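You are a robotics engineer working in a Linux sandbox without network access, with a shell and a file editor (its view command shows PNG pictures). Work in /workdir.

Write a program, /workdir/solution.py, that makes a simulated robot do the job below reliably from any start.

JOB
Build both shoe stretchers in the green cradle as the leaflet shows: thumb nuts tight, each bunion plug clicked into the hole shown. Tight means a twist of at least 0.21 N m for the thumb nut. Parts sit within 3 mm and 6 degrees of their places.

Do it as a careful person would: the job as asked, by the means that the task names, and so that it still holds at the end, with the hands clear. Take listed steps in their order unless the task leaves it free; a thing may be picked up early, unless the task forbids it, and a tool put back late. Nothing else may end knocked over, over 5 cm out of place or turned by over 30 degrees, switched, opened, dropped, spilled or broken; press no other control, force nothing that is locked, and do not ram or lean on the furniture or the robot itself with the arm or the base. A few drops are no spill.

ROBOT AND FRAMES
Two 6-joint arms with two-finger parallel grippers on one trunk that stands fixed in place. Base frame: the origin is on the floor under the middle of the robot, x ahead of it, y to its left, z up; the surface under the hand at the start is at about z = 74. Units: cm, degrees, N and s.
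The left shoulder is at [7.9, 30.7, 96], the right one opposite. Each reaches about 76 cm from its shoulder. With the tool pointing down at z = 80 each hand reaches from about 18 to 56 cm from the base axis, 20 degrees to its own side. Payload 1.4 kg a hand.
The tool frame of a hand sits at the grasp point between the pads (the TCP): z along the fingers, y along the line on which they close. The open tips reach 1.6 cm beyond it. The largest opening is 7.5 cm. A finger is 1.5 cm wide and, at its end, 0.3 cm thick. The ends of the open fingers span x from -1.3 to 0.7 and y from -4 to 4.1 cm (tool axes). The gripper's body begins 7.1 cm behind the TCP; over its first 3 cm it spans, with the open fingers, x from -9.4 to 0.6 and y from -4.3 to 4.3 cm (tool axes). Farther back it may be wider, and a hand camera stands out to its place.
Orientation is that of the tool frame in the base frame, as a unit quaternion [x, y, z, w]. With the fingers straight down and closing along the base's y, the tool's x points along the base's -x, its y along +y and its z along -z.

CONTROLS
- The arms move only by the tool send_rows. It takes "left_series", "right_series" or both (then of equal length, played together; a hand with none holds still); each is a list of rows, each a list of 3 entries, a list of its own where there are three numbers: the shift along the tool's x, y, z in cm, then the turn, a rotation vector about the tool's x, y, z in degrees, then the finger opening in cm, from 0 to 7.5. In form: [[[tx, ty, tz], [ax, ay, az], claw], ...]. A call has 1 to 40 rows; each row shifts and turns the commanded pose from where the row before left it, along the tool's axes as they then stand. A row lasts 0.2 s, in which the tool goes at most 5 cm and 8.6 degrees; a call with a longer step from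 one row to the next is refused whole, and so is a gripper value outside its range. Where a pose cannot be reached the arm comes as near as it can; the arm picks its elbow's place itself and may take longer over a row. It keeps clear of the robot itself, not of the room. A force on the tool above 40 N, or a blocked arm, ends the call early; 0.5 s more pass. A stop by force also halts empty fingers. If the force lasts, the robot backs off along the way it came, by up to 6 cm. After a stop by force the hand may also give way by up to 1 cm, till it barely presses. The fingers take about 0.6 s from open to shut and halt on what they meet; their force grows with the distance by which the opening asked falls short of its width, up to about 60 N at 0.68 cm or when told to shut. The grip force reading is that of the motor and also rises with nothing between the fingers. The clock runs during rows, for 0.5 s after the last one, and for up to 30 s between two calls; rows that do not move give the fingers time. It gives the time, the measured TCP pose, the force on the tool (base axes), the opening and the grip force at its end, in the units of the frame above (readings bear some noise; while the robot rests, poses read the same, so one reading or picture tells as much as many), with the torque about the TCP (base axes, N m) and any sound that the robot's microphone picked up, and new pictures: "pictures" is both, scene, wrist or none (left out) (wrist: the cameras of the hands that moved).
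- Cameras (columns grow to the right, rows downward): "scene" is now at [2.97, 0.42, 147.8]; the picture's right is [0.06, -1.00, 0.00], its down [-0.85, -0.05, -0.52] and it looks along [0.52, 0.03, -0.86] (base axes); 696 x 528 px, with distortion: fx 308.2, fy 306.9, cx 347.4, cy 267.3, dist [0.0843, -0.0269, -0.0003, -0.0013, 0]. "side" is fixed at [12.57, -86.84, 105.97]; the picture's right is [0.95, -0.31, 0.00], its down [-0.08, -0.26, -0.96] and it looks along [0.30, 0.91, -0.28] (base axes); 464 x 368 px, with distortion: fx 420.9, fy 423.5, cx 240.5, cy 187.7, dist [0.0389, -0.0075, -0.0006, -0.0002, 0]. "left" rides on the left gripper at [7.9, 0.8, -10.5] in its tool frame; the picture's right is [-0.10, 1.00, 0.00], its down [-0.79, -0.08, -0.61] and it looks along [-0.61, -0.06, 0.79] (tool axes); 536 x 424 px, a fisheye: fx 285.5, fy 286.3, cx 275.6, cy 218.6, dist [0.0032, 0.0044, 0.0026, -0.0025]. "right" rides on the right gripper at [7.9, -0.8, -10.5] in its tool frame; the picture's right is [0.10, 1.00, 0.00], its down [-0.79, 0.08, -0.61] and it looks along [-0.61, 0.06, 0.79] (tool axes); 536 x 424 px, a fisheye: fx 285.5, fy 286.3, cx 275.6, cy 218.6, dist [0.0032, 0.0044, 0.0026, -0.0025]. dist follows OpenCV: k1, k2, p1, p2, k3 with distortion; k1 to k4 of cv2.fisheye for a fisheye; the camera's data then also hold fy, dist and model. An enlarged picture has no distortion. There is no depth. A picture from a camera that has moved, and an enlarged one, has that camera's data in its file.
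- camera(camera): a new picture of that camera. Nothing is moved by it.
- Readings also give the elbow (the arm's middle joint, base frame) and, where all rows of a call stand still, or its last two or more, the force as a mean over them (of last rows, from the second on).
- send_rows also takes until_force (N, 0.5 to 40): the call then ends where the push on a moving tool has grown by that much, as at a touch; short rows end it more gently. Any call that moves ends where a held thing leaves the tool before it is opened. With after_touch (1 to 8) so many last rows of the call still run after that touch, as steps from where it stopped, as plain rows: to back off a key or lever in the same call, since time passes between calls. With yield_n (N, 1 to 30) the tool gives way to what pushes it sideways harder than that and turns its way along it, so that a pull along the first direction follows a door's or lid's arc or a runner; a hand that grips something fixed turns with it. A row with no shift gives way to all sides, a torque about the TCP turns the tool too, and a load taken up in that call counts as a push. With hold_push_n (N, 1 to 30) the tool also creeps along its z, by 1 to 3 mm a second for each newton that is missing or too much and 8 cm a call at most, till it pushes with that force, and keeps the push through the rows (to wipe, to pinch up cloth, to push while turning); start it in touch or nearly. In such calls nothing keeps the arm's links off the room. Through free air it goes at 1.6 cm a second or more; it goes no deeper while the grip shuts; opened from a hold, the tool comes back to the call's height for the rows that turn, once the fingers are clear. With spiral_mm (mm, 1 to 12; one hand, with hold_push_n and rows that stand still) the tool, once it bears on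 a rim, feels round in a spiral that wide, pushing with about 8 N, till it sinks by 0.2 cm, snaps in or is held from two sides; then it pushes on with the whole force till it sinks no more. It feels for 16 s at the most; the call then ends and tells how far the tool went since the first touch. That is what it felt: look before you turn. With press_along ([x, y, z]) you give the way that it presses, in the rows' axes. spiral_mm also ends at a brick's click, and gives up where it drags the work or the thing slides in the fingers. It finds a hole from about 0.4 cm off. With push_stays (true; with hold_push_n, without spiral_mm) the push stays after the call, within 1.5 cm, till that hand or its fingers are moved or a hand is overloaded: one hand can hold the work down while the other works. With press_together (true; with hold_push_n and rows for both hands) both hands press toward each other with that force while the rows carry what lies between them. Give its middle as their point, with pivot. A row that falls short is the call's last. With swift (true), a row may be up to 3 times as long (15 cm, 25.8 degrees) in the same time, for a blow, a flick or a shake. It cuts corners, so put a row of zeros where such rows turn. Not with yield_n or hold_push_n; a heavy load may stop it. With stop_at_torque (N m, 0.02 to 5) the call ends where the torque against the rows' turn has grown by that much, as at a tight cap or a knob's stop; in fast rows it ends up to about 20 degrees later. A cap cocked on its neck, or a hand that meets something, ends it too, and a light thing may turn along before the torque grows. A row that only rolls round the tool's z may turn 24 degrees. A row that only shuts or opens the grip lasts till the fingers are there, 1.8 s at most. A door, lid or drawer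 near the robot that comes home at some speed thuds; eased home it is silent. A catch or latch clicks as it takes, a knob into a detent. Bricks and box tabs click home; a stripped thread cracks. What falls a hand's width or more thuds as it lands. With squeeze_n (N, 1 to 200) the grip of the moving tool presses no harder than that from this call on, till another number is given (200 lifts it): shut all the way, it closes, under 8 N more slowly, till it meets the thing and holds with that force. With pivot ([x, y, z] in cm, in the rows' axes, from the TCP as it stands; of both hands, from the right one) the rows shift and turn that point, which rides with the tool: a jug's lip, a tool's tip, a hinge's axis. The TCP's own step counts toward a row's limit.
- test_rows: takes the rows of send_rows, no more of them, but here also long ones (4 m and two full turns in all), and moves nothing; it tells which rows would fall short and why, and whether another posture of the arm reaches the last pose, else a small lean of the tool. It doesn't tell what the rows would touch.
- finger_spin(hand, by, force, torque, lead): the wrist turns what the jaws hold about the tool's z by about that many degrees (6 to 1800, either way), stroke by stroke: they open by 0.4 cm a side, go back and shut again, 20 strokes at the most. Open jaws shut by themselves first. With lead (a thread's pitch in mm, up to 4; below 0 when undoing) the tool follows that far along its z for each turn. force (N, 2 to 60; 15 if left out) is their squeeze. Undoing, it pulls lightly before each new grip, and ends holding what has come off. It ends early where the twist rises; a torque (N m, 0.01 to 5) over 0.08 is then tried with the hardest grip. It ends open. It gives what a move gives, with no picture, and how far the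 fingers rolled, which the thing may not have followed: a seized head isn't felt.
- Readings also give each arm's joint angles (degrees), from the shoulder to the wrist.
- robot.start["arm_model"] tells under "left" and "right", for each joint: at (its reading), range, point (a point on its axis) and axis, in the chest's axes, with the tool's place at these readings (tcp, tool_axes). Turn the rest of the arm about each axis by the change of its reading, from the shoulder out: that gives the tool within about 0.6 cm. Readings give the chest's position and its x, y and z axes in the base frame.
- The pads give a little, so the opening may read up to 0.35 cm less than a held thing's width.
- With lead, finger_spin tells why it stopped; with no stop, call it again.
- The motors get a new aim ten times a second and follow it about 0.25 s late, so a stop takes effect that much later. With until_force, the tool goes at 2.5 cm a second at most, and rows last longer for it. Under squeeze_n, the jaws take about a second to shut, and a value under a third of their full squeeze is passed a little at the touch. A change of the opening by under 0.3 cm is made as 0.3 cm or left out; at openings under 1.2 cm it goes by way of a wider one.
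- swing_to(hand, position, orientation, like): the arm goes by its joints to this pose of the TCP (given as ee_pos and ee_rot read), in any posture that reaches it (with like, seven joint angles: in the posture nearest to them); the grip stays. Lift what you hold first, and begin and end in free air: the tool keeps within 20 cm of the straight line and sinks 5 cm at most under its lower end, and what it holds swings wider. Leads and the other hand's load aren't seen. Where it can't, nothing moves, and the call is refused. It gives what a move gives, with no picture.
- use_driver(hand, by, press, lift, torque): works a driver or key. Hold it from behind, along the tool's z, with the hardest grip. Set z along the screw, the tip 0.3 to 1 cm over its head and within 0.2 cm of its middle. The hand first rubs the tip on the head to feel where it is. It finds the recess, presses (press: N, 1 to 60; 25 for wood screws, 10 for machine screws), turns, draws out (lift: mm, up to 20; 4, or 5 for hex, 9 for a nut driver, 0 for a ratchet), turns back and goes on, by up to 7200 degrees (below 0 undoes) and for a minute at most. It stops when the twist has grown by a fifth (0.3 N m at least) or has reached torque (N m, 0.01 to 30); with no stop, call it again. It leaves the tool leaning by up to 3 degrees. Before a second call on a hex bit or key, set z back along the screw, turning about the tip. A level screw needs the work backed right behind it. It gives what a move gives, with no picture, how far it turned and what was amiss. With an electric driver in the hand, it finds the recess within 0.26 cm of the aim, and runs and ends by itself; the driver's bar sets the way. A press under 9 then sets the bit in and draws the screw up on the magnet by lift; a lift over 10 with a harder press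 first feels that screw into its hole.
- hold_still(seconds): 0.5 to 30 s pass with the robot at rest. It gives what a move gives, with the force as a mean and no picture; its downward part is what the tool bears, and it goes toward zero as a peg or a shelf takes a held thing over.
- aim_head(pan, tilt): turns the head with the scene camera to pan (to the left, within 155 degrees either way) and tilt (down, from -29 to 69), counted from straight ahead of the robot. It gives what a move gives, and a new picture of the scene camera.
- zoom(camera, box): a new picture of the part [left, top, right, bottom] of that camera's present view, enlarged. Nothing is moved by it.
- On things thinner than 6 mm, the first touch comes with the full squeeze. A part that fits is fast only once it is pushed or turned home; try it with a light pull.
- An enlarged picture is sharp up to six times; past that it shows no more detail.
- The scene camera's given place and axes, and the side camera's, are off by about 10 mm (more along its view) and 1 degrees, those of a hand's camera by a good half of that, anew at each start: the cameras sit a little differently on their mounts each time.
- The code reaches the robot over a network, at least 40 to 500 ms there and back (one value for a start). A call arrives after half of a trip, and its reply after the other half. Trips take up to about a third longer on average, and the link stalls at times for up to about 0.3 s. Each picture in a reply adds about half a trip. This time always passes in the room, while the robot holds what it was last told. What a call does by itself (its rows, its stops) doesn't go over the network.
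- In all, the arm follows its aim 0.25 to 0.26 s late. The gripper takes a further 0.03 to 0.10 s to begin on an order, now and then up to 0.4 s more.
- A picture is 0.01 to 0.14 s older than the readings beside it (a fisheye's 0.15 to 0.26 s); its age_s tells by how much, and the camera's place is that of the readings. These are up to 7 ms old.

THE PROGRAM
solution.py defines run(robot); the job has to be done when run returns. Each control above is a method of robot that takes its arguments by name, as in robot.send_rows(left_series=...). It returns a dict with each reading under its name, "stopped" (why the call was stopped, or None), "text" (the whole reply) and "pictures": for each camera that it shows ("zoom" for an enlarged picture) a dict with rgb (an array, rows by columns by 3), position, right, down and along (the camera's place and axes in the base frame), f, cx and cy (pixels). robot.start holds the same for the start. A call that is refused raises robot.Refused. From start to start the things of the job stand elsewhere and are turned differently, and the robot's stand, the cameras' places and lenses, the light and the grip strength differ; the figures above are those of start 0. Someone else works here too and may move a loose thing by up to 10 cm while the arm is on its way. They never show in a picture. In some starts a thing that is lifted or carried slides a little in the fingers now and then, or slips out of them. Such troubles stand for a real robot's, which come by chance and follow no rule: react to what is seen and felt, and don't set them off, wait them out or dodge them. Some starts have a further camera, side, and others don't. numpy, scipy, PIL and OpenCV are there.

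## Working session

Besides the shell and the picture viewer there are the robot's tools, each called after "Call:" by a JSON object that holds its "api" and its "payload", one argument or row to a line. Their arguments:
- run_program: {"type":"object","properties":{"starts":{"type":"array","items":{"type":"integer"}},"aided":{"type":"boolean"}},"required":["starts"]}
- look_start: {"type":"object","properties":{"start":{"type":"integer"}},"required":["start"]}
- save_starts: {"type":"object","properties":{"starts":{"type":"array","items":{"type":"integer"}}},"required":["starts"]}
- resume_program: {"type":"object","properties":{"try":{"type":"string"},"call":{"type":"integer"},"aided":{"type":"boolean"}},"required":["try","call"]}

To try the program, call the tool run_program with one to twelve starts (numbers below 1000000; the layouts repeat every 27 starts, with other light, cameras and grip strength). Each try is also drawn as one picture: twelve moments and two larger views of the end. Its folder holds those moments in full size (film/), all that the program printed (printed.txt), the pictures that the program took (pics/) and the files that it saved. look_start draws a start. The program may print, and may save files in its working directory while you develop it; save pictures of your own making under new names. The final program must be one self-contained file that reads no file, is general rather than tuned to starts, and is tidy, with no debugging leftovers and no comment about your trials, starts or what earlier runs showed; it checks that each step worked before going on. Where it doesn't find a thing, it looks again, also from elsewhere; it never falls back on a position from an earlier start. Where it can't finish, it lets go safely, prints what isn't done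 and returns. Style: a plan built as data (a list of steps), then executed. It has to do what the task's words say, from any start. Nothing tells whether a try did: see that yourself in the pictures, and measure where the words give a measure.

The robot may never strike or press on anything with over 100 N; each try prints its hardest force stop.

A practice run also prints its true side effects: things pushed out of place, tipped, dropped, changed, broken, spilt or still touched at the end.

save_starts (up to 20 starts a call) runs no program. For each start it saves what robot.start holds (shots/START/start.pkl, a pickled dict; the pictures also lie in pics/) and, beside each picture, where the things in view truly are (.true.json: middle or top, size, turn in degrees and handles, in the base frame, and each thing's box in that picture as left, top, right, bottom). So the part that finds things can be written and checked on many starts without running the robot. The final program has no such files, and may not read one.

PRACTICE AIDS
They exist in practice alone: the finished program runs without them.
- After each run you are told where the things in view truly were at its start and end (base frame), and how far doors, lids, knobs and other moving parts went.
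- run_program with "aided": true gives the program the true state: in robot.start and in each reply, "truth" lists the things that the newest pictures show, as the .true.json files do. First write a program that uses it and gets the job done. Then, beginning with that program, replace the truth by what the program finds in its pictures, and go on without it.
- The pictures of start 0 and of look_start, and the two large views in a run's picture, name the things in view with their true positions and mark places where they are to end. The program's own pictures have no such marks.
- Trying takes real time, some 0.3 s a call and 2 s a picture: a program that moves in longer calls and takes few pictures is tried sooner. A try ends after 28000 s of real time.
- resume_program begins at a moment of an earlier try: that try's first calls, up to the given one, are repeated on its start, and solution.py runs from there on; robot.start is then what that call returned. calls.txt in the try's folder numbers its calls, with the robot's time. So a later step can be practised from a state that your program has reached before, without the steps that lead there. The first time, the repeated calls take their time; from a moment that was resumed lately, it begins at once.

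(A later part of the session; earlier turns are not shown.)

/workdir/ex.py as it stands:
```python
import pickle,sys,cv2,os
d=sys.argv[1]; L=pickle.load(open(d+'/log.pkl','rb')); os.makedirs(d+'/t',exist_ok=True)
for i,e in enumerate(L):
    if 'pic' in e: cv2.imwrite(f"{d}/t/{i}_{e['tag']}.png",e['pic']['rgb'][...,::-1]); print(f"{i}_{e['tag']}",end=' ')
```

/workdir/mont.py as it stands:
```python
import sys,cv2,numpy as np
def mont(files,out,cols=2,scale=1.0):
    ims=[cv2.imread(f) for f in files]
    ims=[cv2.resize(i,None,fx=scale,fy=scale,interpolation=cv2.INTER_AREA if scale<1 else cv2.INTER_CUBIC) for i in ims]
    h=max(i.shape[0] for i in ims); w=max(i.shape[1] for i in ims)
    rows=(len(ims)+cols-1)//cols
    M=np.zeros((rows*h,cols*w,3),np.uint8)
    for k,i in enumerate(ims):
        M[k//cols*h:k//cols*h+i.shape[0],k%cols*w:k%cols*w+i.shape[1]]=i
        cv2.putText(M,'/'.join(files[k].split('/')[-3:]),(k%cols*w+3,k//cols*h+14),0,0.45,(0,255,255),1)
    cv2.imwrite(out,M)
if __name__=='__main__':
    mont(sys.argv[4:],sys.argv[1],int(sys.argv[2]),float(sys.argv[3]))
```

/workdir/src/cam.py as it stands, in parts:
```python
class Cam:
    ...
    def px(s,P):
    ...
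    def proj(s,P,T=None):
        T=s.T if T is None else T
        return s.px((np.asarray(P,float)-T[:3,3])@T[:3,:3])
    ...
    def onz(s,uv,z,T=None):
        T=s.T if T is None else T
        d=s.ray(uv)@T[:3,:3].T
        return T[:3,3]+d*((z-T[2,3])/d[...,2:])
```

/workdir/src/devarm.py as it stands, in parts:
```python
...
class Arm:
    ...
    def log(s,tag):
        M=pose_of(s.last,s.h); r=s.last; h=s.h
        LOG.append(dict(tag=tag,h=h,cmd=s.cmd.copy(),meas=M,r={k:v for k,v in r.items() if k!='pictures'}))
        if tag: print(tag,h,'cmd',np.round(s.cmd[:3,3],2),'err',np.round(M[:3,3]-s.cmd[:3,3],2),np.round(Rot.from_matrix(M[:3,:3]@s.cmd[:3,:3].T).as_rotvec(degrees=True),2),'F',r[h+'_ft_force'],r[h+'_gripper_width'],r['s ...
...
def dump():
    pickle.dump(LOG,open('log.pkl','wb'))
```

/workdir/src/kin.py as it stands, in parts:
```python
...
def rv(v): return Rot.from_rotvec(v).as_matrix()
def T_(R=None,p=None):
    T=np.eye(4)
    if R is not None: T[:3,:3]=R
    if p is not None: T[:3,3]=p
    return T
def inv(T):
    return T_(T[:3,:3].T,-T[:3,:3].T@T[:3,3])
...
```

```bash
cd /workdir; d=$(ls -d runs/* | tail -1); grep -a 'skip\|fing' $d/printed.txt | cut -c1-110; python3 ex.py $d
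```

```text
skip toe_low 6.117197693892342 [47.61076942 58.41483488 84.4414134 ]
skip plate_low 11.274902566068604 [44.92515284  4.50162376 84.30264554]
skip block_low 7.676418937237405 [30.44008698 51.76214879 84.30264554]
skip plugs_low 11.201807373749618 [22.02757142 12.92683047 83.60091691]
fing left cmd [35. 15. 98.] err [-0.1   0.1  -0.64] [-0.23  1.26 -0.46] F [2.1, 0.8, -1.2] 7.49 None 111.5
fing left cmd [ 38.  10. 110.] err [0.07 0.05 0.02] [0.09 0.33 0.57] F [3.2, -1.5, 2.3] 2.97 None 114.9
fing left cmd [ 32.   0. 108.] err [-0.02  0.26  0.02] [-0.2  -0.43  0.72] F [-3.4, 2.4, -3.1] 2.97 None 118.0
fing left cmd [ 32.   0. 108.] err [0.02 0.24 0.06] [-0.23 -0.4   0.6 ] F [-2.8, 0.9, -2.4] 0.0 None 119.5
fing left cmd [ 32.   0. 108.] err [-0.1  -0.2  -0.04] [0.14 6.1  3.23] F [3.5, -1.9, 1.7] 3.01 None 123.7
2_cr 3_spL 4_rackL 5_spR 6_rackR 10_toe_top_full 11_toe_top 15_toe_side_full 16_toe_side 20_toe_side2_full 21_toe_side2 25_toe_back_full 26_toe_back 30_plate_top_full 31_plate_top 35_plate_side_full 36_plate_side 40_block_top_full 41_block_top 45_block_side_full 46_block_side 50_block_side2_full 51_block_side2 55_heel_top_full 56_heel_top 60_heel_side_full 61_heel_side 65_plugs_full 66_plugs 70_plugs2_full 71_plugs2 75_nut_full 76_nut 80_pocket_full 81_pocket 85_pocket_side_full 86_pocket_side 90_rails_full 91_rails 95_rails_side_full 96_rails_side 99_fing 101_fing 103_fing 105_fing 
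```

```bash
cd /workdir; t=runs/006_start3/t; python3 mont.py viz/m.png 3 1 $t/{11_toe_top,16_toe_side,21_toe_side2,26_toe_back,31_plate_top,36_plate_side,41_block_top,46_block_side,56_heel_top}.png;  python3 mont.py viz/m2.png 3 1 $t/{61_heel_side,66_plugs,71_plugs2,76_nut,81_pocket,96_rails_side}.png; python3 mont.py viz/m3.png 2 0.9 $t/{99_fing,101_fing,103_fing,105_fing}.png
```

```text
(no output)
```

View /workdir/viz/m.png

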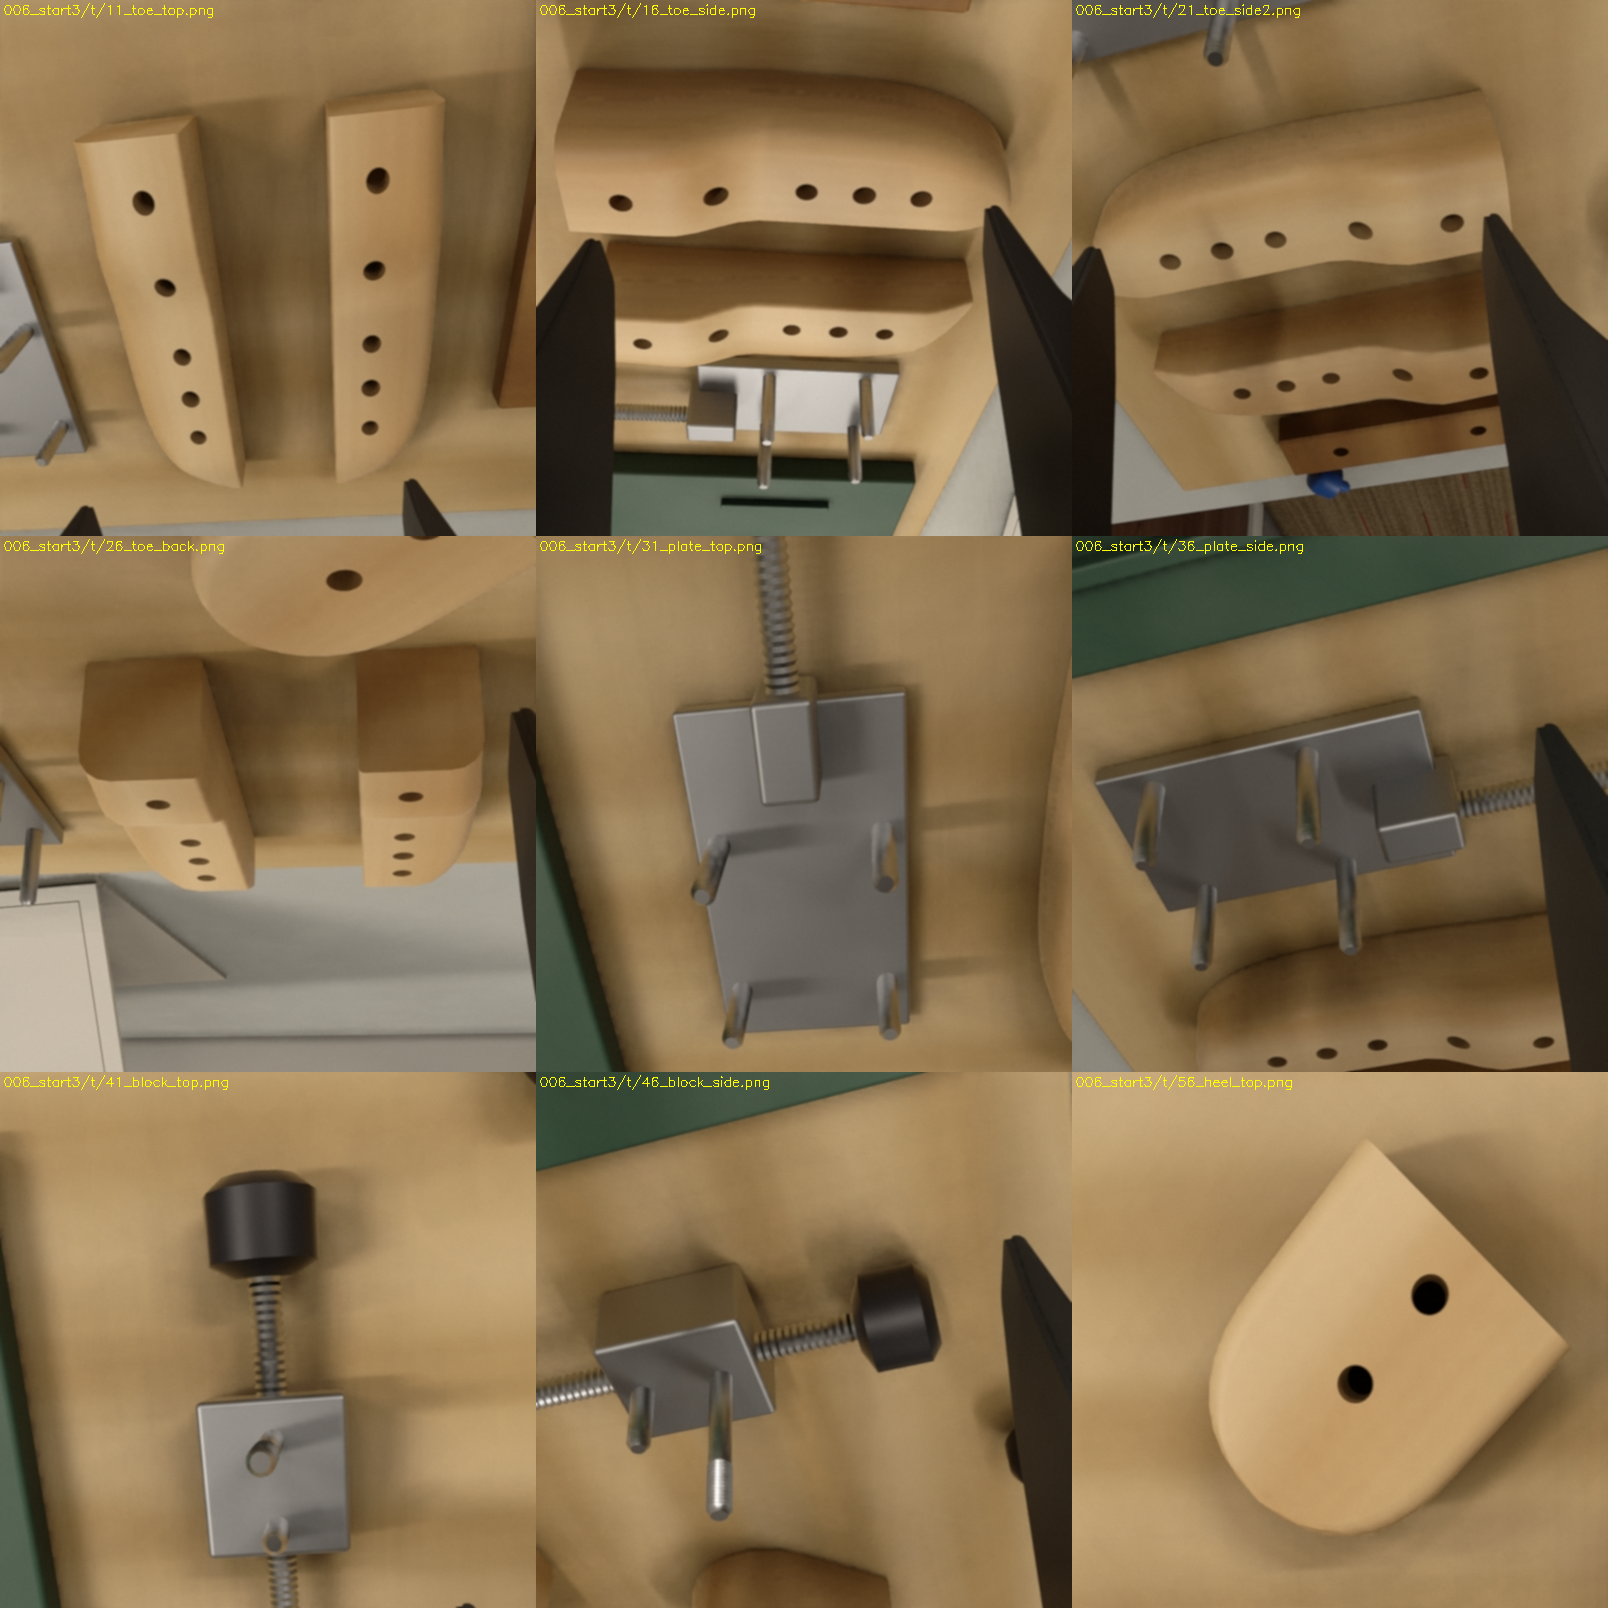

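View /workdir/viz/m2.png

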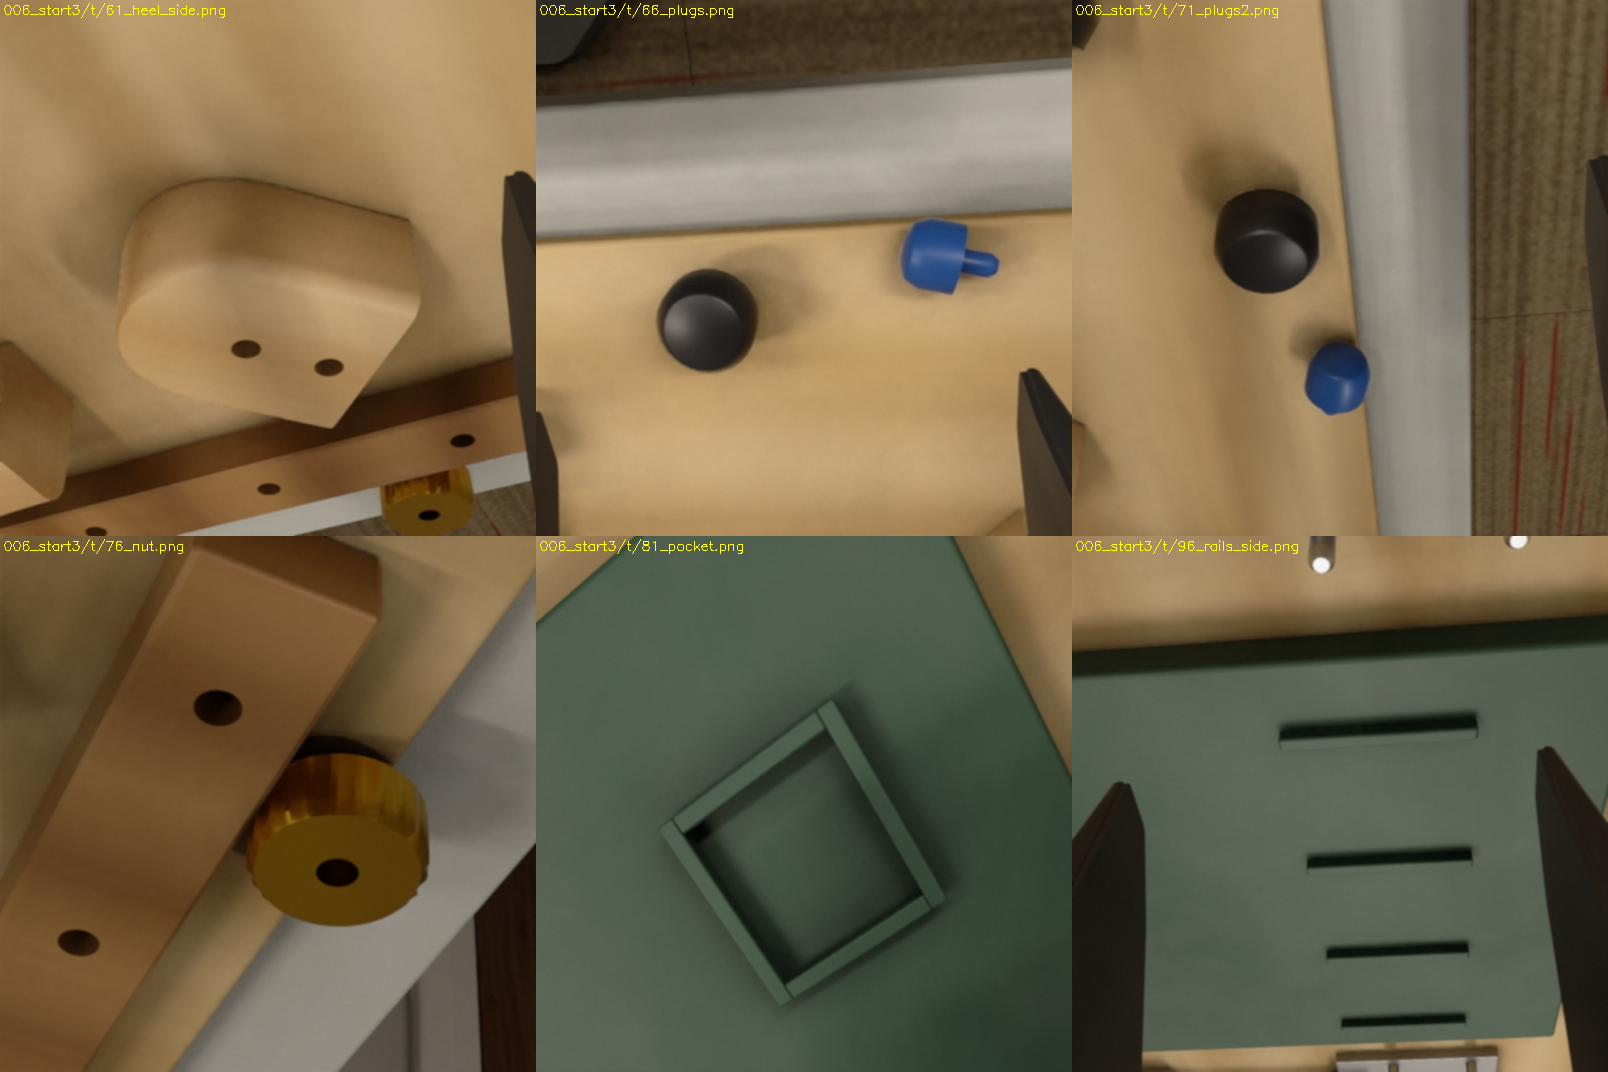

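View /workdir/viz/m3.png

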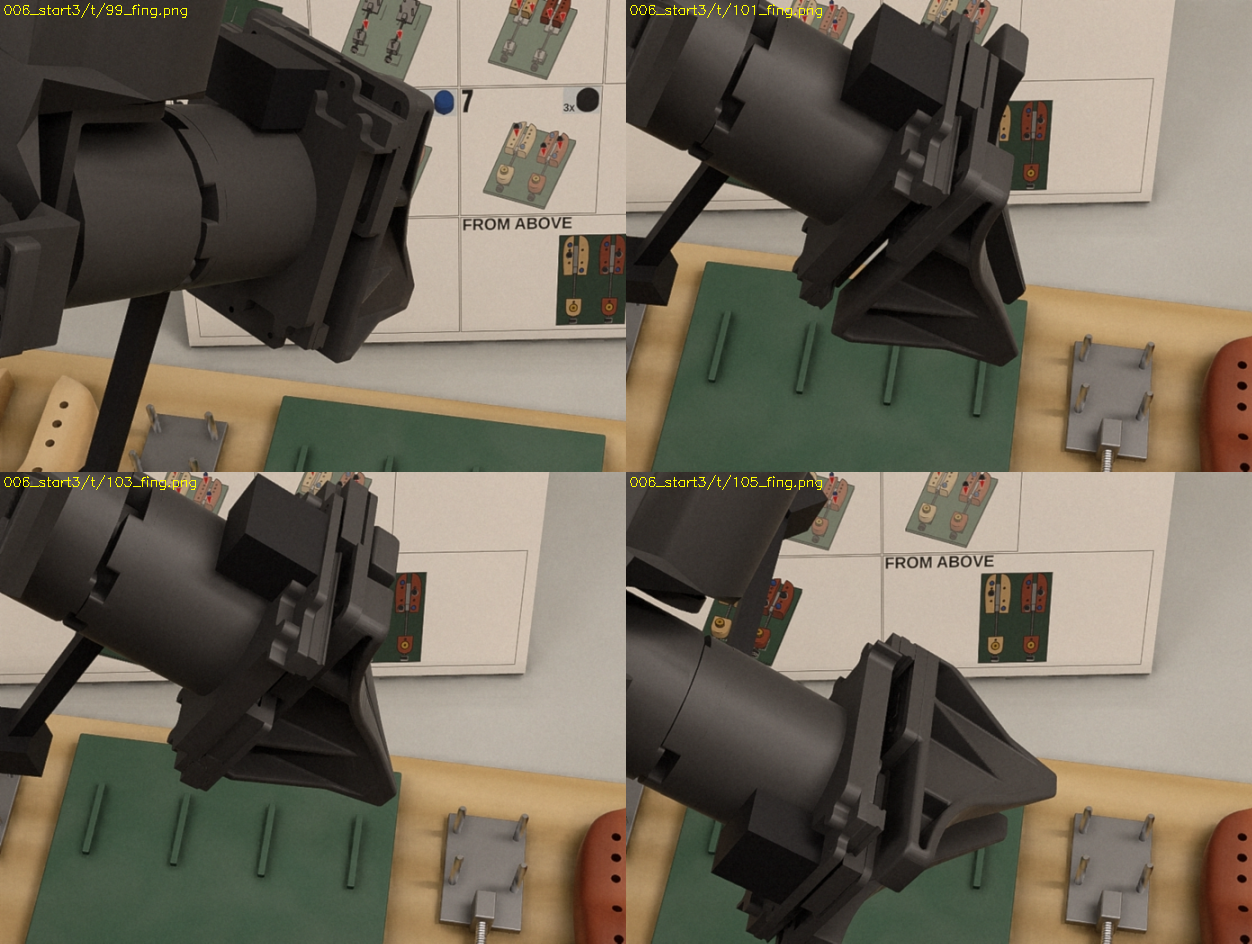

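```bash
cd /workdir; cat > dev.py <<'EOF'
import sys,os,json,pickle,glob,cv2,numpy as np
for f in ('kin','cam'): exec(open(f'/workdir/src/{f}.py').read())
np.set_printoptions(precision=2,suppress=True,linewidth=200)
def loadpic(f):
    p=json.load(open(f[:-4]+'.json')); p['rgb']=cv2.imread(f)[...,::-1].copy(); return p
EOF
cat > g1.py <<'EOF'
from dev import *
from scipy.optimize import least_squares
C={k:Cam(loadpic(f'runs/002_start0/pics/00{k}_zoom.png')) for k in (6,7,8)}
obs=[(6,(186,138),[57.6,47.8,76.7]),(6,(214,356),[41.3,41.4,76.9]),(8,(454,483),[31.5-.19,-32.1,75.9]),(8,(472,391),[37.2,-34.3,76.9]),(6,(506,319),None),(6,(529,22),[70.6,27.5,75.0]),(8,(574,432),[35.6,-41.1,74.8])]
T0=C[6].T
def TT(x): return T_(rv(x[3:])@T0[:3,:3],T0[:3,3]+x[:3])
def res(x): return np.r_[np.concatenate([C[k].proj(P,TT(x))-u for k,u,P in obs if P]),x[:3]*2,x[3:]*100]
s=least_squares(res,np.zeros(6)); print(s.x,s.fun); T=TT(s.x)
def bp(k,z,*us): print(k,z,[tuple(np.round(C[k].onz(u,z,T)[:2]-[50,4.5],2).tolist()) for u in us])
print('cradle'); bp(7,74.9,(125,478),(531,494))
for z in (75.9,76.1): bp(7,z,(181,67),(522,80),(123,471),(531,486))
print('rails'); bp(7,76.6,(211,114),(203,183),(304,117),(298,187),(393,122),(391,190),(486,125),(486,193))
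print('pocket'); bp(7,76.8,(197,328),(270,331),(266,398),(190,396),(400,336),(473,339),(473,406),(398,404))
print('board'); bp(6,74.9,(234,35),(62,497)); bp(8,74.9,(560,474))
print('rack'); bp(6,76.7,(230,93),(269,95),(123,389),(175,391),(238,121),(213,193),(185,270),(156,353)); bp(8,76.7,(465,370),(514,372),(486,335),(469,257),(452,184),(437,115))
print('plate'); bp(6,75.4,(531,95),(616,97),(599,203),(514,199))
print('block'); bp(6,76.9,(498,313),(554,315),(545,368),(487,366))
print('pins'); bp(6,78.,(532,83),(596,86),(520,131),(587,133)); bp(6,81.3,(504,319))
print('toe holes'); bp(6,77.7,(337,87),(331,106),(326,126)); bp(6,78.5,(301,182))
EOF
python3 g1.py
```

```text
[ 0.34  0.66  0.9  -0.01  0.01 -0.02] [ 1.77  1.07 -2.04 -1.03 -2.33  0.51  3.46 -0.24 -0.11  0.29 -0.67 -0.67  0.68  1.32  1.8  -1.34  0.82 -1.76]
cradle
7 74.9 [(-14.84, 11.95), (-14.83, -12.16)]
7 75.9 [(16.18, 12.01), (16.16, -12.04), (-14.83, 11.92), (-14.75, -12.05)]
7 76.1 [(16.01, 11.97), (15.99, -12.01), (-14.92, 11.88), (-14.84, -12.03)]
rails
7 76.6 [(11.51, 9.35), (5.69, 9.29), (11.55, 2.99), (5.66, 3.0), (11.41, -3.09), (5.7, -3.14), (11.45, -9.43), (5.75, -9.42)]
pocket
7 76.8 [(-5.48, 8.47), (-5.49, 3.96), (-10.12, 3.83), (-10.19, 8.39), (-5.48, -4.07), (-5.5, -8.57), (-10.11, -8.58), (-10.18, -4.09)]
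board
6 74.9 [(18.43, 43.94), (-17.4, 44.01)]
8 74.9 [(-17.38, -44.02)]
rack
6 76.7 [(11.65, 41.61), (11.6, 38.92), (-11.12, 41.61), (-11.12, 38.5), (9.27, 40.4), (3.31, 40.37), (-2.64, 40.43), (-8.61, 40.41)]
8 76.7 [(-11.27, -38.51), (-11.27, -41.64), (-8.67, -40.36), (-2.76, -40.38), (3.17, -40.32), (9.2, -40.34)]
plate
6 75.4 [(13.53, 21.59), (13.64, 15.67), (4.6, 15.58), (4.66, 21.24)]
block
6 76.9 [(-4.99, 20.24), (-4.98, 16.78), (-8.7, 16.73), (-8.72, 20.24)]
pins
6 78.0 [(12.43, 20.81), (12.38, 16.46), (8.32, 20.92), (8.37, 16.49)]
6 81.3 [(-7.93, 18.37)]
toe holes
6 77.7 [(11.7, 33.96), (10.05, 33.97), (8.36, 33.89)]
6 78.5 [(3.18, 33.96)]
```

```bash
cd /workdir; cat > src/shape.py <<'EOF'
from scipy.spatial import ConvexHull
import cv2
def unit(v): return v/(np.linalg.norm(v,axis=-1,keepdims=True)+1e-12)
class Shape:
    """Edges (for fitting to pictures) and convex pieces (for what hides what) of one thing."""
    def __init__(s,step=0.1):
        s.V=np.zeros((0,3)); s.edges=[]; s.pieces=[]; s.step=step; s.holes=[]
    def loft(s,rings,mat,splits=None,edges=True):
        G=np.array(rings,float); k,n,_=G.shape; o=len(s.V); s.V=np.vstack([s.V,G.reshape(-1,3)])
        H=np.roll(G,-1,1); N=unit(np.cross(H[1:]-G[:-1],G[1:]-H[:-1]))
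        mid=(G[1:]+G[:-1]).mean(1,keepdims=True)/2
        if (N*((G[1:]+G[:-1])/2-mid)).sum()<0: N=-N
        caps=[unit(np.cross(G[i],H[i]).sum(0)) for i in (0,-1)]
        caps=[c*np.sign(c@(G[i].mean(0)-G.mean((0,1)))) for c,i in zip(caps,(0,-1))]
        for i in range(k if edges else 0):
            for j in range(n):
                s.edges.append((o+i*n+j,o+i*n+(j+1)%n,N[i-1,j] if i else caps[0],N[i,j] if i<k-1 else caps[1],mat,False))
                if i<k-1: s.edges.append((o+i*n+j,o+i*n+n+j,N[i,j-1],N[i,j],mat,False))
        cut=[0]+list(splits or [])+[k-1]
        s.pieces+=[G[a:b+1].reshape(-1,3) for a,b in zip(cut,cut[1:])]
        return s
    def box(s,x0,x1,y0,y1,z0,z1,mat,**kw):
        return s.loft([[(x0,y0,z),(x1,y0,z),(x1,y1,z),(x0,y1,z)] for z in (z0,z1)],mat,**kw)
    def turned(s,at,profile,mat,axis=2,n=20,**kw):
        a=np.arange(n)*2*np.pi/n; g=2/(1+np.cos(np.pi/n))
        return s.loft([at+np.roll(np.c_[g*r*np.cos(a),g*r*np.sin(a),np.full(n,h)],(axis+1)%3,1) for r,h in profile],mat,**kw)
    def hole(s,at,r,slope=0.,up=1.,n=16):
        a=np.arange(n)*2*np.pi/n; o=len(s.V); r=r*2/(1+np.cos(np.pi/n))
        s.V=np.vstack([s.V,at+np.c_[r*np.cos(a),r*np.sin(a),slope*r*np.cos(a)]]); N=unit(np.array([-slope,0,1.]))*up
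        for j in range(n):
            s.edges.append((o+j,o+(j+1)%n,N,unit(s.V[o+j]+s.V[o+(j+1)%n]-2*np.array(at)),'hole',True))
        s.holes.append(np.array(at,float))
        return s
    def done(s):
        a,b,n1,n2,mat,hole=map(np.array,zip(*s.edges)); L=np.linalg.norm(s.V[a]-s.V[b],axis=1)
        keep=((n1*n2).sum(1)<0.99999)&(L>1e-6); cnt=np.where(keep,np.maximum(1,np.round(L/s.step)),0).astype(int)
        e=np.repeat(np.arange(len(a)),cnt); s.frac=((np.arange(len(e))-np.repeat(np.cumsum(cnt)-cnt,cnt)+.5)/cnt[e])[:,None]
        s.a,s.b,s.n1,s.n2,s.mat,s.is_hole=a[e],b[e],n1[e],n2[e],mat[e],hole[e]
        s.P=s.V[s.a]*(1-s.frac)+s.V[s.b]*s.frac; s.t=(s.V[s.b]-s.V[s.a])/cnt[e][:,None]
        s.sharp=(s.n1*s.n2).sum(1)<0.5
        s.solids=[]
        for V in s.pieces:
            eq=ConvexHull(V).equations; eq=eq[np.unique(np.round(eq,3),axis=0,return_index=True)[1]]
            c=(V.max(0)+V.min(0))/2; s.solids.append((eq,c,np.linalg.norm(V-c,axis=1).max()))
        return s
    def hides(s,eye,P,grow):
        """Which of the points P have this thing between them and the eye (all in its own frame)."""
        out=np.zeros(len(P),bool); D=P-eye; L2=(D*D).sum(1)
        for eq,c,r in s.solids:
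            t=np.clip(D@(c-eye)/L2,0,1)
            i=np.flatnonzero((((eye+t[:,None]*D-c)**2).sum(1)<(r+grow+.05)**2)&~out)
            if len(i):
                h=eq[:,:3]@eye+eq[:,3]-grow; d=D[i]@eq[:,:3].T; d[np.abs(d)<1e-9]=1e-9; t=-h/d
                out[i]=np.where(d<0,t,0).max(1).clip(0)<np.where(d>0,t,1).min(1).clip(None,1)
        return out
EOF
cat > geo.py <<'EOF'
from dev import *
exec(open('src/shape.py').read())
# z = 0 on the board, origin in the middle between the spindles' places
G=dict(cx0=-14.9,cx1=16.05,cy=12.0,cz=1.2,rx0=5.7,rx1=11.5,rin=2.9,rw=.4,rz=.5,sy=6.2,px=-7.8,pin=1.9,piny=1.9,pw=.4,pz=.7,
 bx0=-17.4,bx1=18.5,by=44.0,bz=.9,kx0=-11.15,kx1=11.65,ky=40.3,kw=1.35,kz=1.8,kh0=-8.65,khd=5.95,khr=.33,
 pl0=4.6,pl1=13.5,plw=2.8,plz=.5,bo0=4.0,bo1=6.2,bow=.6,boz=2.0,pn0=8.35,pn1=12.4,pny=2.2,pnr=.3,pnz=3.0,
 bl0=-8.7,bl1=-5.0,blw=1.8,blz=2.0,stx=-7.6,stz=6.4,str=.3,hpx=-5.6,hpz=3.5,rodr=.3,rodz=1.3,kn0=-13.5,kn1=-11.5,knr=1.2,knc=.3,knd=.3,
 th0=-5,th1=-2.3,th2=.3,th3=1.95,th4=3.6,thy=.1,thr=.33,tz0=3.6,tz1=2.8,ts0=-3.6,ts1=-1.2,tin=1.8,tx0=-6.65,tf=.8,
 tw0=1.4,tw1=1.65,tw2=1.8,tw3=1.75,tw4=1.4,tw5=.8,tw6=0.,tw7=-1.2,tzt=2.4,tzs=5.,
 hx0=-3.1,hx1=3.1,hw=2.7,hz=2.8,hf=.5,hh0=-1.9,hh1=.1,hhr=.35,hcx=.4,hw1=2.7)
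def bench(g):
    s=Shape(.1); z=g['cz']
    s.box(g['cx0'],g['cx1'],-g['cy'],g['cy'],0,z,'green'); s.box(g['bx0'],g['bx1'],-g['by'],g['by'],-g['bz'],0,'board')
    for k in (1,-1):
        y=k*g['sy']
        for m in (1,-1):
            s.box(g['rx0'],g['rx1'],*sorted([y+m*g['rin'],y+m*(g['rin']+g['rw'])]),z,z+g['rz'],'rail')
            s.box(g['px']-g['pin']-g['pw'],g['px']+g['pin']+g['pw'],*sorted([y+m*g['piny'],y+m*(g['piny']+g['pw'])]),z,z+g['pz'],'rail')
            s.box(*sorted([g['px']+m*g['pin'],g['px']+m*(g['pin']+g['pw'])]),y-g['piny'],y+g['piny'],z,z+g['pz'],'rail')
        s.box(g['kx0'],g['kx1'],k*g['ky']-g['kw'],k*g['ky']+g['kw'],0,g['kz'],'rack')
        for i in range(4): s.hole([g['kh0']+i*g['khd'],k*g['ky'],g['kz']],g['khr'])
    return s
def spindle(g):
    s=Shape(.05)
    s.box(g['pl0'],g['pl1'],-g['plw'],g['plw'],0,g['plz'],'metal'); s.box(g['bo0'],g['bo1'],-g['bow'],g['bow'],0,g['boz'],'metal')
    s.box(g['bl0'],g['bl1'],-g['blw'],g['blw'],0,g['blz'],'metal')
    pin=lambda x,y,z0,z,r: s.turned([x,y,0],[(r,z0),(r,z-.15),(r-.09,z)],'pin')
    for x in (g['pn0'],g['pn1']):
        for y in (1,-1): pin(x,y*g['pny'],g['plz'],g['pnz'],g['pnr'])
    pin(g['stx'],0,g['blz'],g['stz'],g['str']); pin(g['hpx'],0,g['blz'],g['hpz'],g['pnr'])
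    s.turned([0,0,g['rodz']],[(g['rodr'],g['kn1']),(g['rodr'],g['bo0'])],'rod',axis=0)
    r=g['knr']; s.turned([0,0,g['rodz']],[(r-g['knd'],g['kn0']),(r,g['kn0']+g['knc']),(r,g['kn1']-g['knc']),(r-g['knd'],g['kn1'])],'black',axis=0)
    return s
def toe(g,m):
    s=Shape(.05); xs=[g['tx0'],g['ts0'],g['ts1'],1.5,3.5,5.,6.,6.65]; rings=[]
    for i,x in enumerate(xs):
        w=g['tw%d'%i]; z=[g['tz0'],g['tz0'],g['tz1'],g['tz1'],g['tz1'],g['tz1'],(g['tz1']+g['tzt'])/2,g['tzt']][i]; f=min(g['tf'],.5)if i==7 else g['tf']
        rings.append([(x,-m*g['tin'],0),(x,m*w,0)]+[(x,m*(w-f+f*np.cos(a)),z-f+f*np.sin(a)) for a in np.linspace(0,np.pi/2,5)]+[(x,-m*g['tin'],z)])
    s.loft(rings,'wood',splits=[2]); sl=(g['tz1']-g['tz0'])/(g['ts1']-g['ts0'])
    for i in range(5):
        x=g['th%d'%i]; s.hole([x,m*g['thy'],[g['tz0'],g['tz0']+sl*(x-g['ts0']),g['tz1'],g['tz1'],g['tz1']][i]],g['thr'],slope=sl*(i==1))
    return s
def heel(g):
    s=Shape(.05); rings=[]; f=g['hf']
    for d,z in [(0,0)]+[(f-f*np.cos(a),g['hz']-f+f*np.sin(a)) for a in np.linspace(0,np.pi/2,4)]:
        rings.append([(g['hx0'],d-g['hw'],z)]+[(g['hcx']+(g['hx1']-g['hcx']-d)*np.cos(a),(g['hw1']-d)*np.sin(a),z) for a in np.linspace(-np.pi/2,np.pi/2,17)]+[(g['hx0'],g['hw']-d,z)])
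    s.loft(rings,'wood')
    for x in (g['hh0'],g['hh1']): s.hole([x,0,g['hz']],g['hhr'])
    return s
MAKE=dict(bench=bench,spindle=spindle,toeL=lambda g:toe(g,1),toeR=lambda g:toe(g,-1),heel=heel)
def visible(cam,Tc,objs,k,spacing=3.):
    sh,T=objs[k]; eye=(inv(T)@Tc)[:3,3]; D=eye-sh.P; f1=(D*sh.n1).sum(1)>0; f2=(D*sh.n2).sum(1)>0
    sil=(f1!=f2)&~sh.is_hole; i=np.flatnonzero(np.where(sh.is_hole,f1,sil|(f1&f2&sh.sharp)))
    M=inv(Tc)@T; Q=sh.P[i]@M[:3,:3].T+M[:3,3]; ok=Q[:,2]>1; i,Q=i[ok],Q[ok]
    u=cam.px(Q); t=cam.px(Q+sh.t[i]@M[:3,:3].T)-u; l=np.linalg.norm(t,axis=1); h,w=cam.rgb.shape[:2]
    ok=(u[:,0]>3)&(u[:,1]>3)&(u[:,0]<w-4)&(u[:,1]<h-4)
    if cam.model=='fisheye': ok&=np.linalg.norm(u-cam.c,axis=1)<290
    ok&=np.diff(np.floor(np.cumsum(np.minimum(l/spacing,1))),prepend=0)>0
    i,Q,u,t=i[ok],Q[ok],u[ok],t[ok]; ok=np.ones(len(i),bool)
    for j,(s2,T2) in enumerate(objs):
        N=inv(T2)@Tc; ok&=~s2.hides(N[:3,3],Q@N[:3,:3].T+N[:3,3],-0.02)
    i,Q,u,t=i[ok],Q[ok],u[ok],t[ok]
    n=unit(np.c_[-t[:,1],t[:,0]]); out=np.where(sh.is_hole[i,None],sh.n2[i],sh.n1[i]+sh.n2[i])
    n*=np.sign(((cam.px(Q+.01*out@M[:3,:3].T)-u)*n).sum(1))[:,None]
    return i,u,n,sil[i]
def draw(cam,Tc,objs,sc=1):
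    im=cv2.resize(cam.rgb[...,::-1],None,fx=sc,fy=sc,interpolation=cv2.INTER_CUBIC)
    for k in range(len(objs)):
        i,u,n,sil=visible(cam,Tc,objs,k,3./sc)
        for p,s in zip(np.round((u+.5)*sc-.5).astype(int),sil): im[p[1],p[0]]=(0,0,255) if s else (255,255,0)
    return im
EOF
cat > g2.py <<'EOF'
from geo import *
from scipy.optimize import least_squares
L=pickle.load(open('runs/006_start3/log.pkl','rb'))
O=np.array([40,9.5,74.9]); pics={i:Cam(e['pic']) for i,e in enumerate(L) if 'pic' in e}
for c in pics.values(): c.T[:3,3]-=O
# hand-picked corners: structure from motion for a first guess
obs={31:dict(nr=(138,178),nl=(369,153),fl=(372,487),fr=(202,497),p_nr=(166,360),p_nl=(349,348),p_fr=(196,506),p_fl=(354,498),b_nr=(218,171),b_nl=(277,166),b_fl=(282,263),b_fr=(227,268)),
36:dict(nr=(349,175),fr=(25,245),fl=(97,375),p_nr=(236,303),p_fr=(70,327),p_nl=(278,412),p_fl=(128,428),b_nr=(386,278),b_fr=(308,293),b_fl=(315,326),b_nl=(391,311),R2=(306,509),R3=(255,517),R4=(205,526),R1=(386,506),R0=(471,506)),
16:dict(p_nl=(231,441),p_fl=(331,436),p_nr=(228,485),p_fr=(319,480),fl=(363,375),nl=(163,366),L0=(84,203),L1=(179,196),L2=(270,192),L3=(328,195),L4=(385,199),R0=(106,344),R1=(182,336),R2=(255,330),R3=(302,332),R4=(348,334)),
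11:dict(R0=(143,203),R1=(165,288),R2=(182,357),R3=(190,399),R4=(198,437),L0=(377,180),L1=(374,270),L2=(371,344),L3=(370,388),L4=(370,428),p_fl=(42,460),fl=(87,448),nl=(13,240)),
21:dict(R0=(379,223),R1=(288,231),R2=(203,240),R3=(150,251),R4=(98,262),L0=(406,373),L1=(330,375),L2=(259,378),L3=(214,386),L4=(170,394),p_fl=(0,0)),
26:dict(R0=(158,268),R2=(190,307),R3=(198,325),R4=(207,342),L0=(410,261),L2=(404,301),L3=(403,320),L4=(402,337))}
del obs[21]['p_fl']
names=sorted({n for o in obs.values() for n in o}); ids=list(obs)
def unpack(x):
    return {i:T_(rv(x[6*k+3:6*k+6])@pics[i].T[:3,:3],pics[i].T[:3,3]+x[6*k:6*k+3]) for k,i in enumerate(ids)},dict(zip(names,x[6*len(ids):].reshape(-1,3)))
def res(x):
    T,P=unpack(x); r=[pics[i].proj(P[n],T[i])-u for i in ids for n,u in obs[i].items()]
    r+=[100*np.array([P['nl'][1]-21.3,P['nr'][1]-15.7,P['fl'][1]-21.3,P['fl'][0]-13.5,P['L0'][2]-3.6,P['R0'][2]-3.6,P['fl'][2]-P['nr'][2]])]
    return np.concatenate(r+[x[:6*len(ids)]*.1])
x0=np.r_[np.zeros(6*len(ids)),np.tile([8,25,2.],len(names))]
s=least_squares(res,x0); T,P=unpack(s.x); print(np.abs(s.fun).max())
for n in names: print(n,P[n])
for k,i in enumerate(ids): print(i,s.x[6*k:6*k+3],np.degrees(s.x[6*k+3:6*k+6]))
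pickle.dump(T,open('T0.pkl','wb'))
EOF
python3 g2.py
```

```text
1.7559423639690976
L0 [ 2.88 34.16  3.6 ]
L1 [ 5.53 34.18  3.08]
L2 [ 8.2  34.18  2.64]
L3 [ 9.95 34.19  2.63]
L4 [11.69 34.21  2.63]
R0 [ 2.94 27.23  3.6 ]
R1 [ 5.59 27.24  3.09]
R2 [ 8.24 27.25  2.68]
R3 [ 9.98 27.25  2.66]
R4 [11.72 27.27  2.65]
b_fl [ 6.19 19.14  2.23]
b_fr [ 6.16 17.82  2.27]
b_nl [ 4.13 19.19  2.2 ]
b_nr [ 4.1  17.87  2.26]
fl [13.5  21.3   0.44]
fr [13.64 15.9   0.13]
nl [ 4.4  21.3   0.48]
nr [ 4.46 15.7   0.44]
p_fl [12.07 20.65  3.32]
p_fr [12.09 16.29  3.29]
p_nl [ 7.71 20.63  3.76]
p_nr [ 7.72 16.25  3.69]
31 [-0.12  0.84  0.74] [-2.1   2.89  0.54]
36 [-0.04 -0.12  0.8 ] [-1.82  2.57  1.19]
16 [ 0.51  1.13 -0.13] [-2.96  1.18  0.94]
11 [-0.6   1.45  0.5 ] [-4.16  1.23  0.72]
21 [-0.32  0.    1.24] [-3.51  1.85  0.93]
26 [-0.73  0.43  0.02] [-3.69  0.8  -0.38]
```

```bash
cd /workdir; cat > c1.py <<'EOF'
from dev import *
def chroma(rgb):
    f=np.log(cv2.GaussianBlur(rgb.astype(np.float32),(0,0),.7)+8)
    return np.dstack([f[...,0]-f[...,1],f[...,1]-f[...,2],f.mean(2)])
for s in range(17):
    p=loadpic(f'shots/{s}/pics/000_scene.png'); c=Cam(p); F=chroma(p['rgb'])
    th=json.load(open(f'shots/{s}/pics/000_scene.true.json'))['things']
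    sp=[t for t in th if 'spindle' in t['name']]; O=np.array(max([t['centre'] for t in sp],key=lambda c:c[1]))-[0,18.5,3.2]
    def at(P,r=1):
        u=np.round(c.proj(O+P)).astype(int); return np.median(F[u[1]-r:u[1]+r+1,u[0]-r:u[0]+r+1].reshape(-1,3),0)
    b=at([0,-14.5,0]); 
    print(s,'board',b,'green',at([-2,0,1.2],3)-b,'table',at([-10,-52,-.9],3)-b,'cedar',at([8,-26.6,2.8])-b,'plate',at([10,-18.5,.5])-b)
ims=[]
for f in ['runs/006_start3/t/%s.png'%n for n in ('10_toe_top_full','45_block_side_full','65_plugs_full','75_nut_full')]:
    F=chroma(cv2.imread(f)[...,::-1]); ims.append(np.clip(np.dstack([128-F[...,1]*160,128-F[...,0]*200+F[...,1]*60,128+F[...,0]*200]),0,255).astype(np.uint8))
cv2.imwrite('viz/m.png',np.vstack([np.hstack(ims[:2]),np.hstack(ims[2:])]))
EOF
python3 c1.py
```

```text
0 board [0.14 0.34 5.07] green [-0.39 -0.09 -0.65] table [-0.14 -0.26  0.27] cedar [ 0.22  0.03 -0.3 ] plate [-0.13 -0.26 -0.24]
1 board [0.17 0.31 5.08] green [-0.37 -0.1  -0.63] table [-0.12 -0.25  0.19] cedar [ 0.43  0.05 -0.58] plate [-0.11 -0.25 -0.25]
2 board [0.12 0.24 5.05] green [-0.41 -0.09 -0.74] table [-0.13 -0.23  0.2 ] cedar [ 0.36  0.02 -0.44] plate [-0.1  -0.2  -0.41]
3 board [0.18 0.31 4.99] green [-0.41 -0.08 -0.72] table [-0.14 -0.25  0.32] cedar [ 0.4   0.02 -0.53] plate [-0.13 -0.25 -0.14]
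4 board [0.17 0.34 4.89] green [-0.43 -0.09 -0.7 ] table [-0.15 -0.27  0.26] cedar [ 0.43  0.06 -0.52] plate [-0.13 -0.27 -0.24]
5 board [0.19 0.35 4.96] green [-0.41 -0.09 -0.55] table [-0.15 -0.27  0.27] cedar [ 0.42  0.04 -0.55] plate [-0.13 -0.26 -0.19]
6 board [0.14 0.28 5.05] green [-0.4  -0.08 -0.63] table [-0.14 -0.25  0.25] cedar [ 0.4   0.05 -0.55] plate [-0.12 -0.25 -0.27]
7 board [0.19 0.34 5.05] green [-0.38 -0.13 -0.56] table [-0.13 -0.28  0.29] cedar [ 0.38  0.01 -0.38] plate [-0.12 -0.28 -0.2 ]
8 board [0.2  0.32 5.04] green [-0.36 -0.15 -0.52] table [-0.14 -0.29  0.27] cedar [ 0.35 -0.01 -0.34] plate [-0.13 -0.29 -0.18]
9 board [0.16 0.3  5.02] green [-0.41 -0.1  -0.58] table [-0.15 -0.25  0.13] cedar [ 0.17  0.03 -0.26] plate [-0.13 -0.23 -0.18]
10 board [0.19 0.34 4.88] green [-0.41 -0.11 -0.56] table [-0.14 -0.28  0.31] cedar [ 0.41  0.03 -0.45] plate [-0.12 -0.26 -0.28]
11 board [0.19 0.36 4.96] green [-0.41 -0.13 -0.6 ] table [-0.16 -0.29  0.35] cedar [-0.12 -0.27 -1.07] plate [-0.14 -0.29 -0.18]
12 board [0.12 0.33 5.04] green [-0.39 -0.14 -0.46] table [-0.14 -0.28  0.37] cedar [ 0.45  0.12 -0.66] plate [-0.1  -0.25 -0.12]
13 board [0.1  0.32 4.84] green [-0.43 -0.09 -0.52] table [-0.15 -0.27  0.33] cedar [ 0.48  0.09 -0.63] plate [-0.13 -0.27 -0.17]
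14 board [0.12 0.28 5.22] green [-0.35 -0.1  -0.6 ] table [-0.13 -0.22  0.15] cedar [ 0.23  0.03 -0.32] plate [-0.11 -0.23 -0.21]
15 board [0.08 0.27 4.64] green [-0.25 -0.04 -0.29] table [ 0.01 -0.19  0.67] cedar [ 0.28  0.14 -0.35] plate [ 0.06 -0.14  0.14]
16 board [0.13 0.3  5.02] green [-0.21 -0.16 -1.12] table [-0.14 -0.25  0.29] cedar [ 0.45  0.09 -0.57] plate [-0.13 -0.25 -0.16]
```

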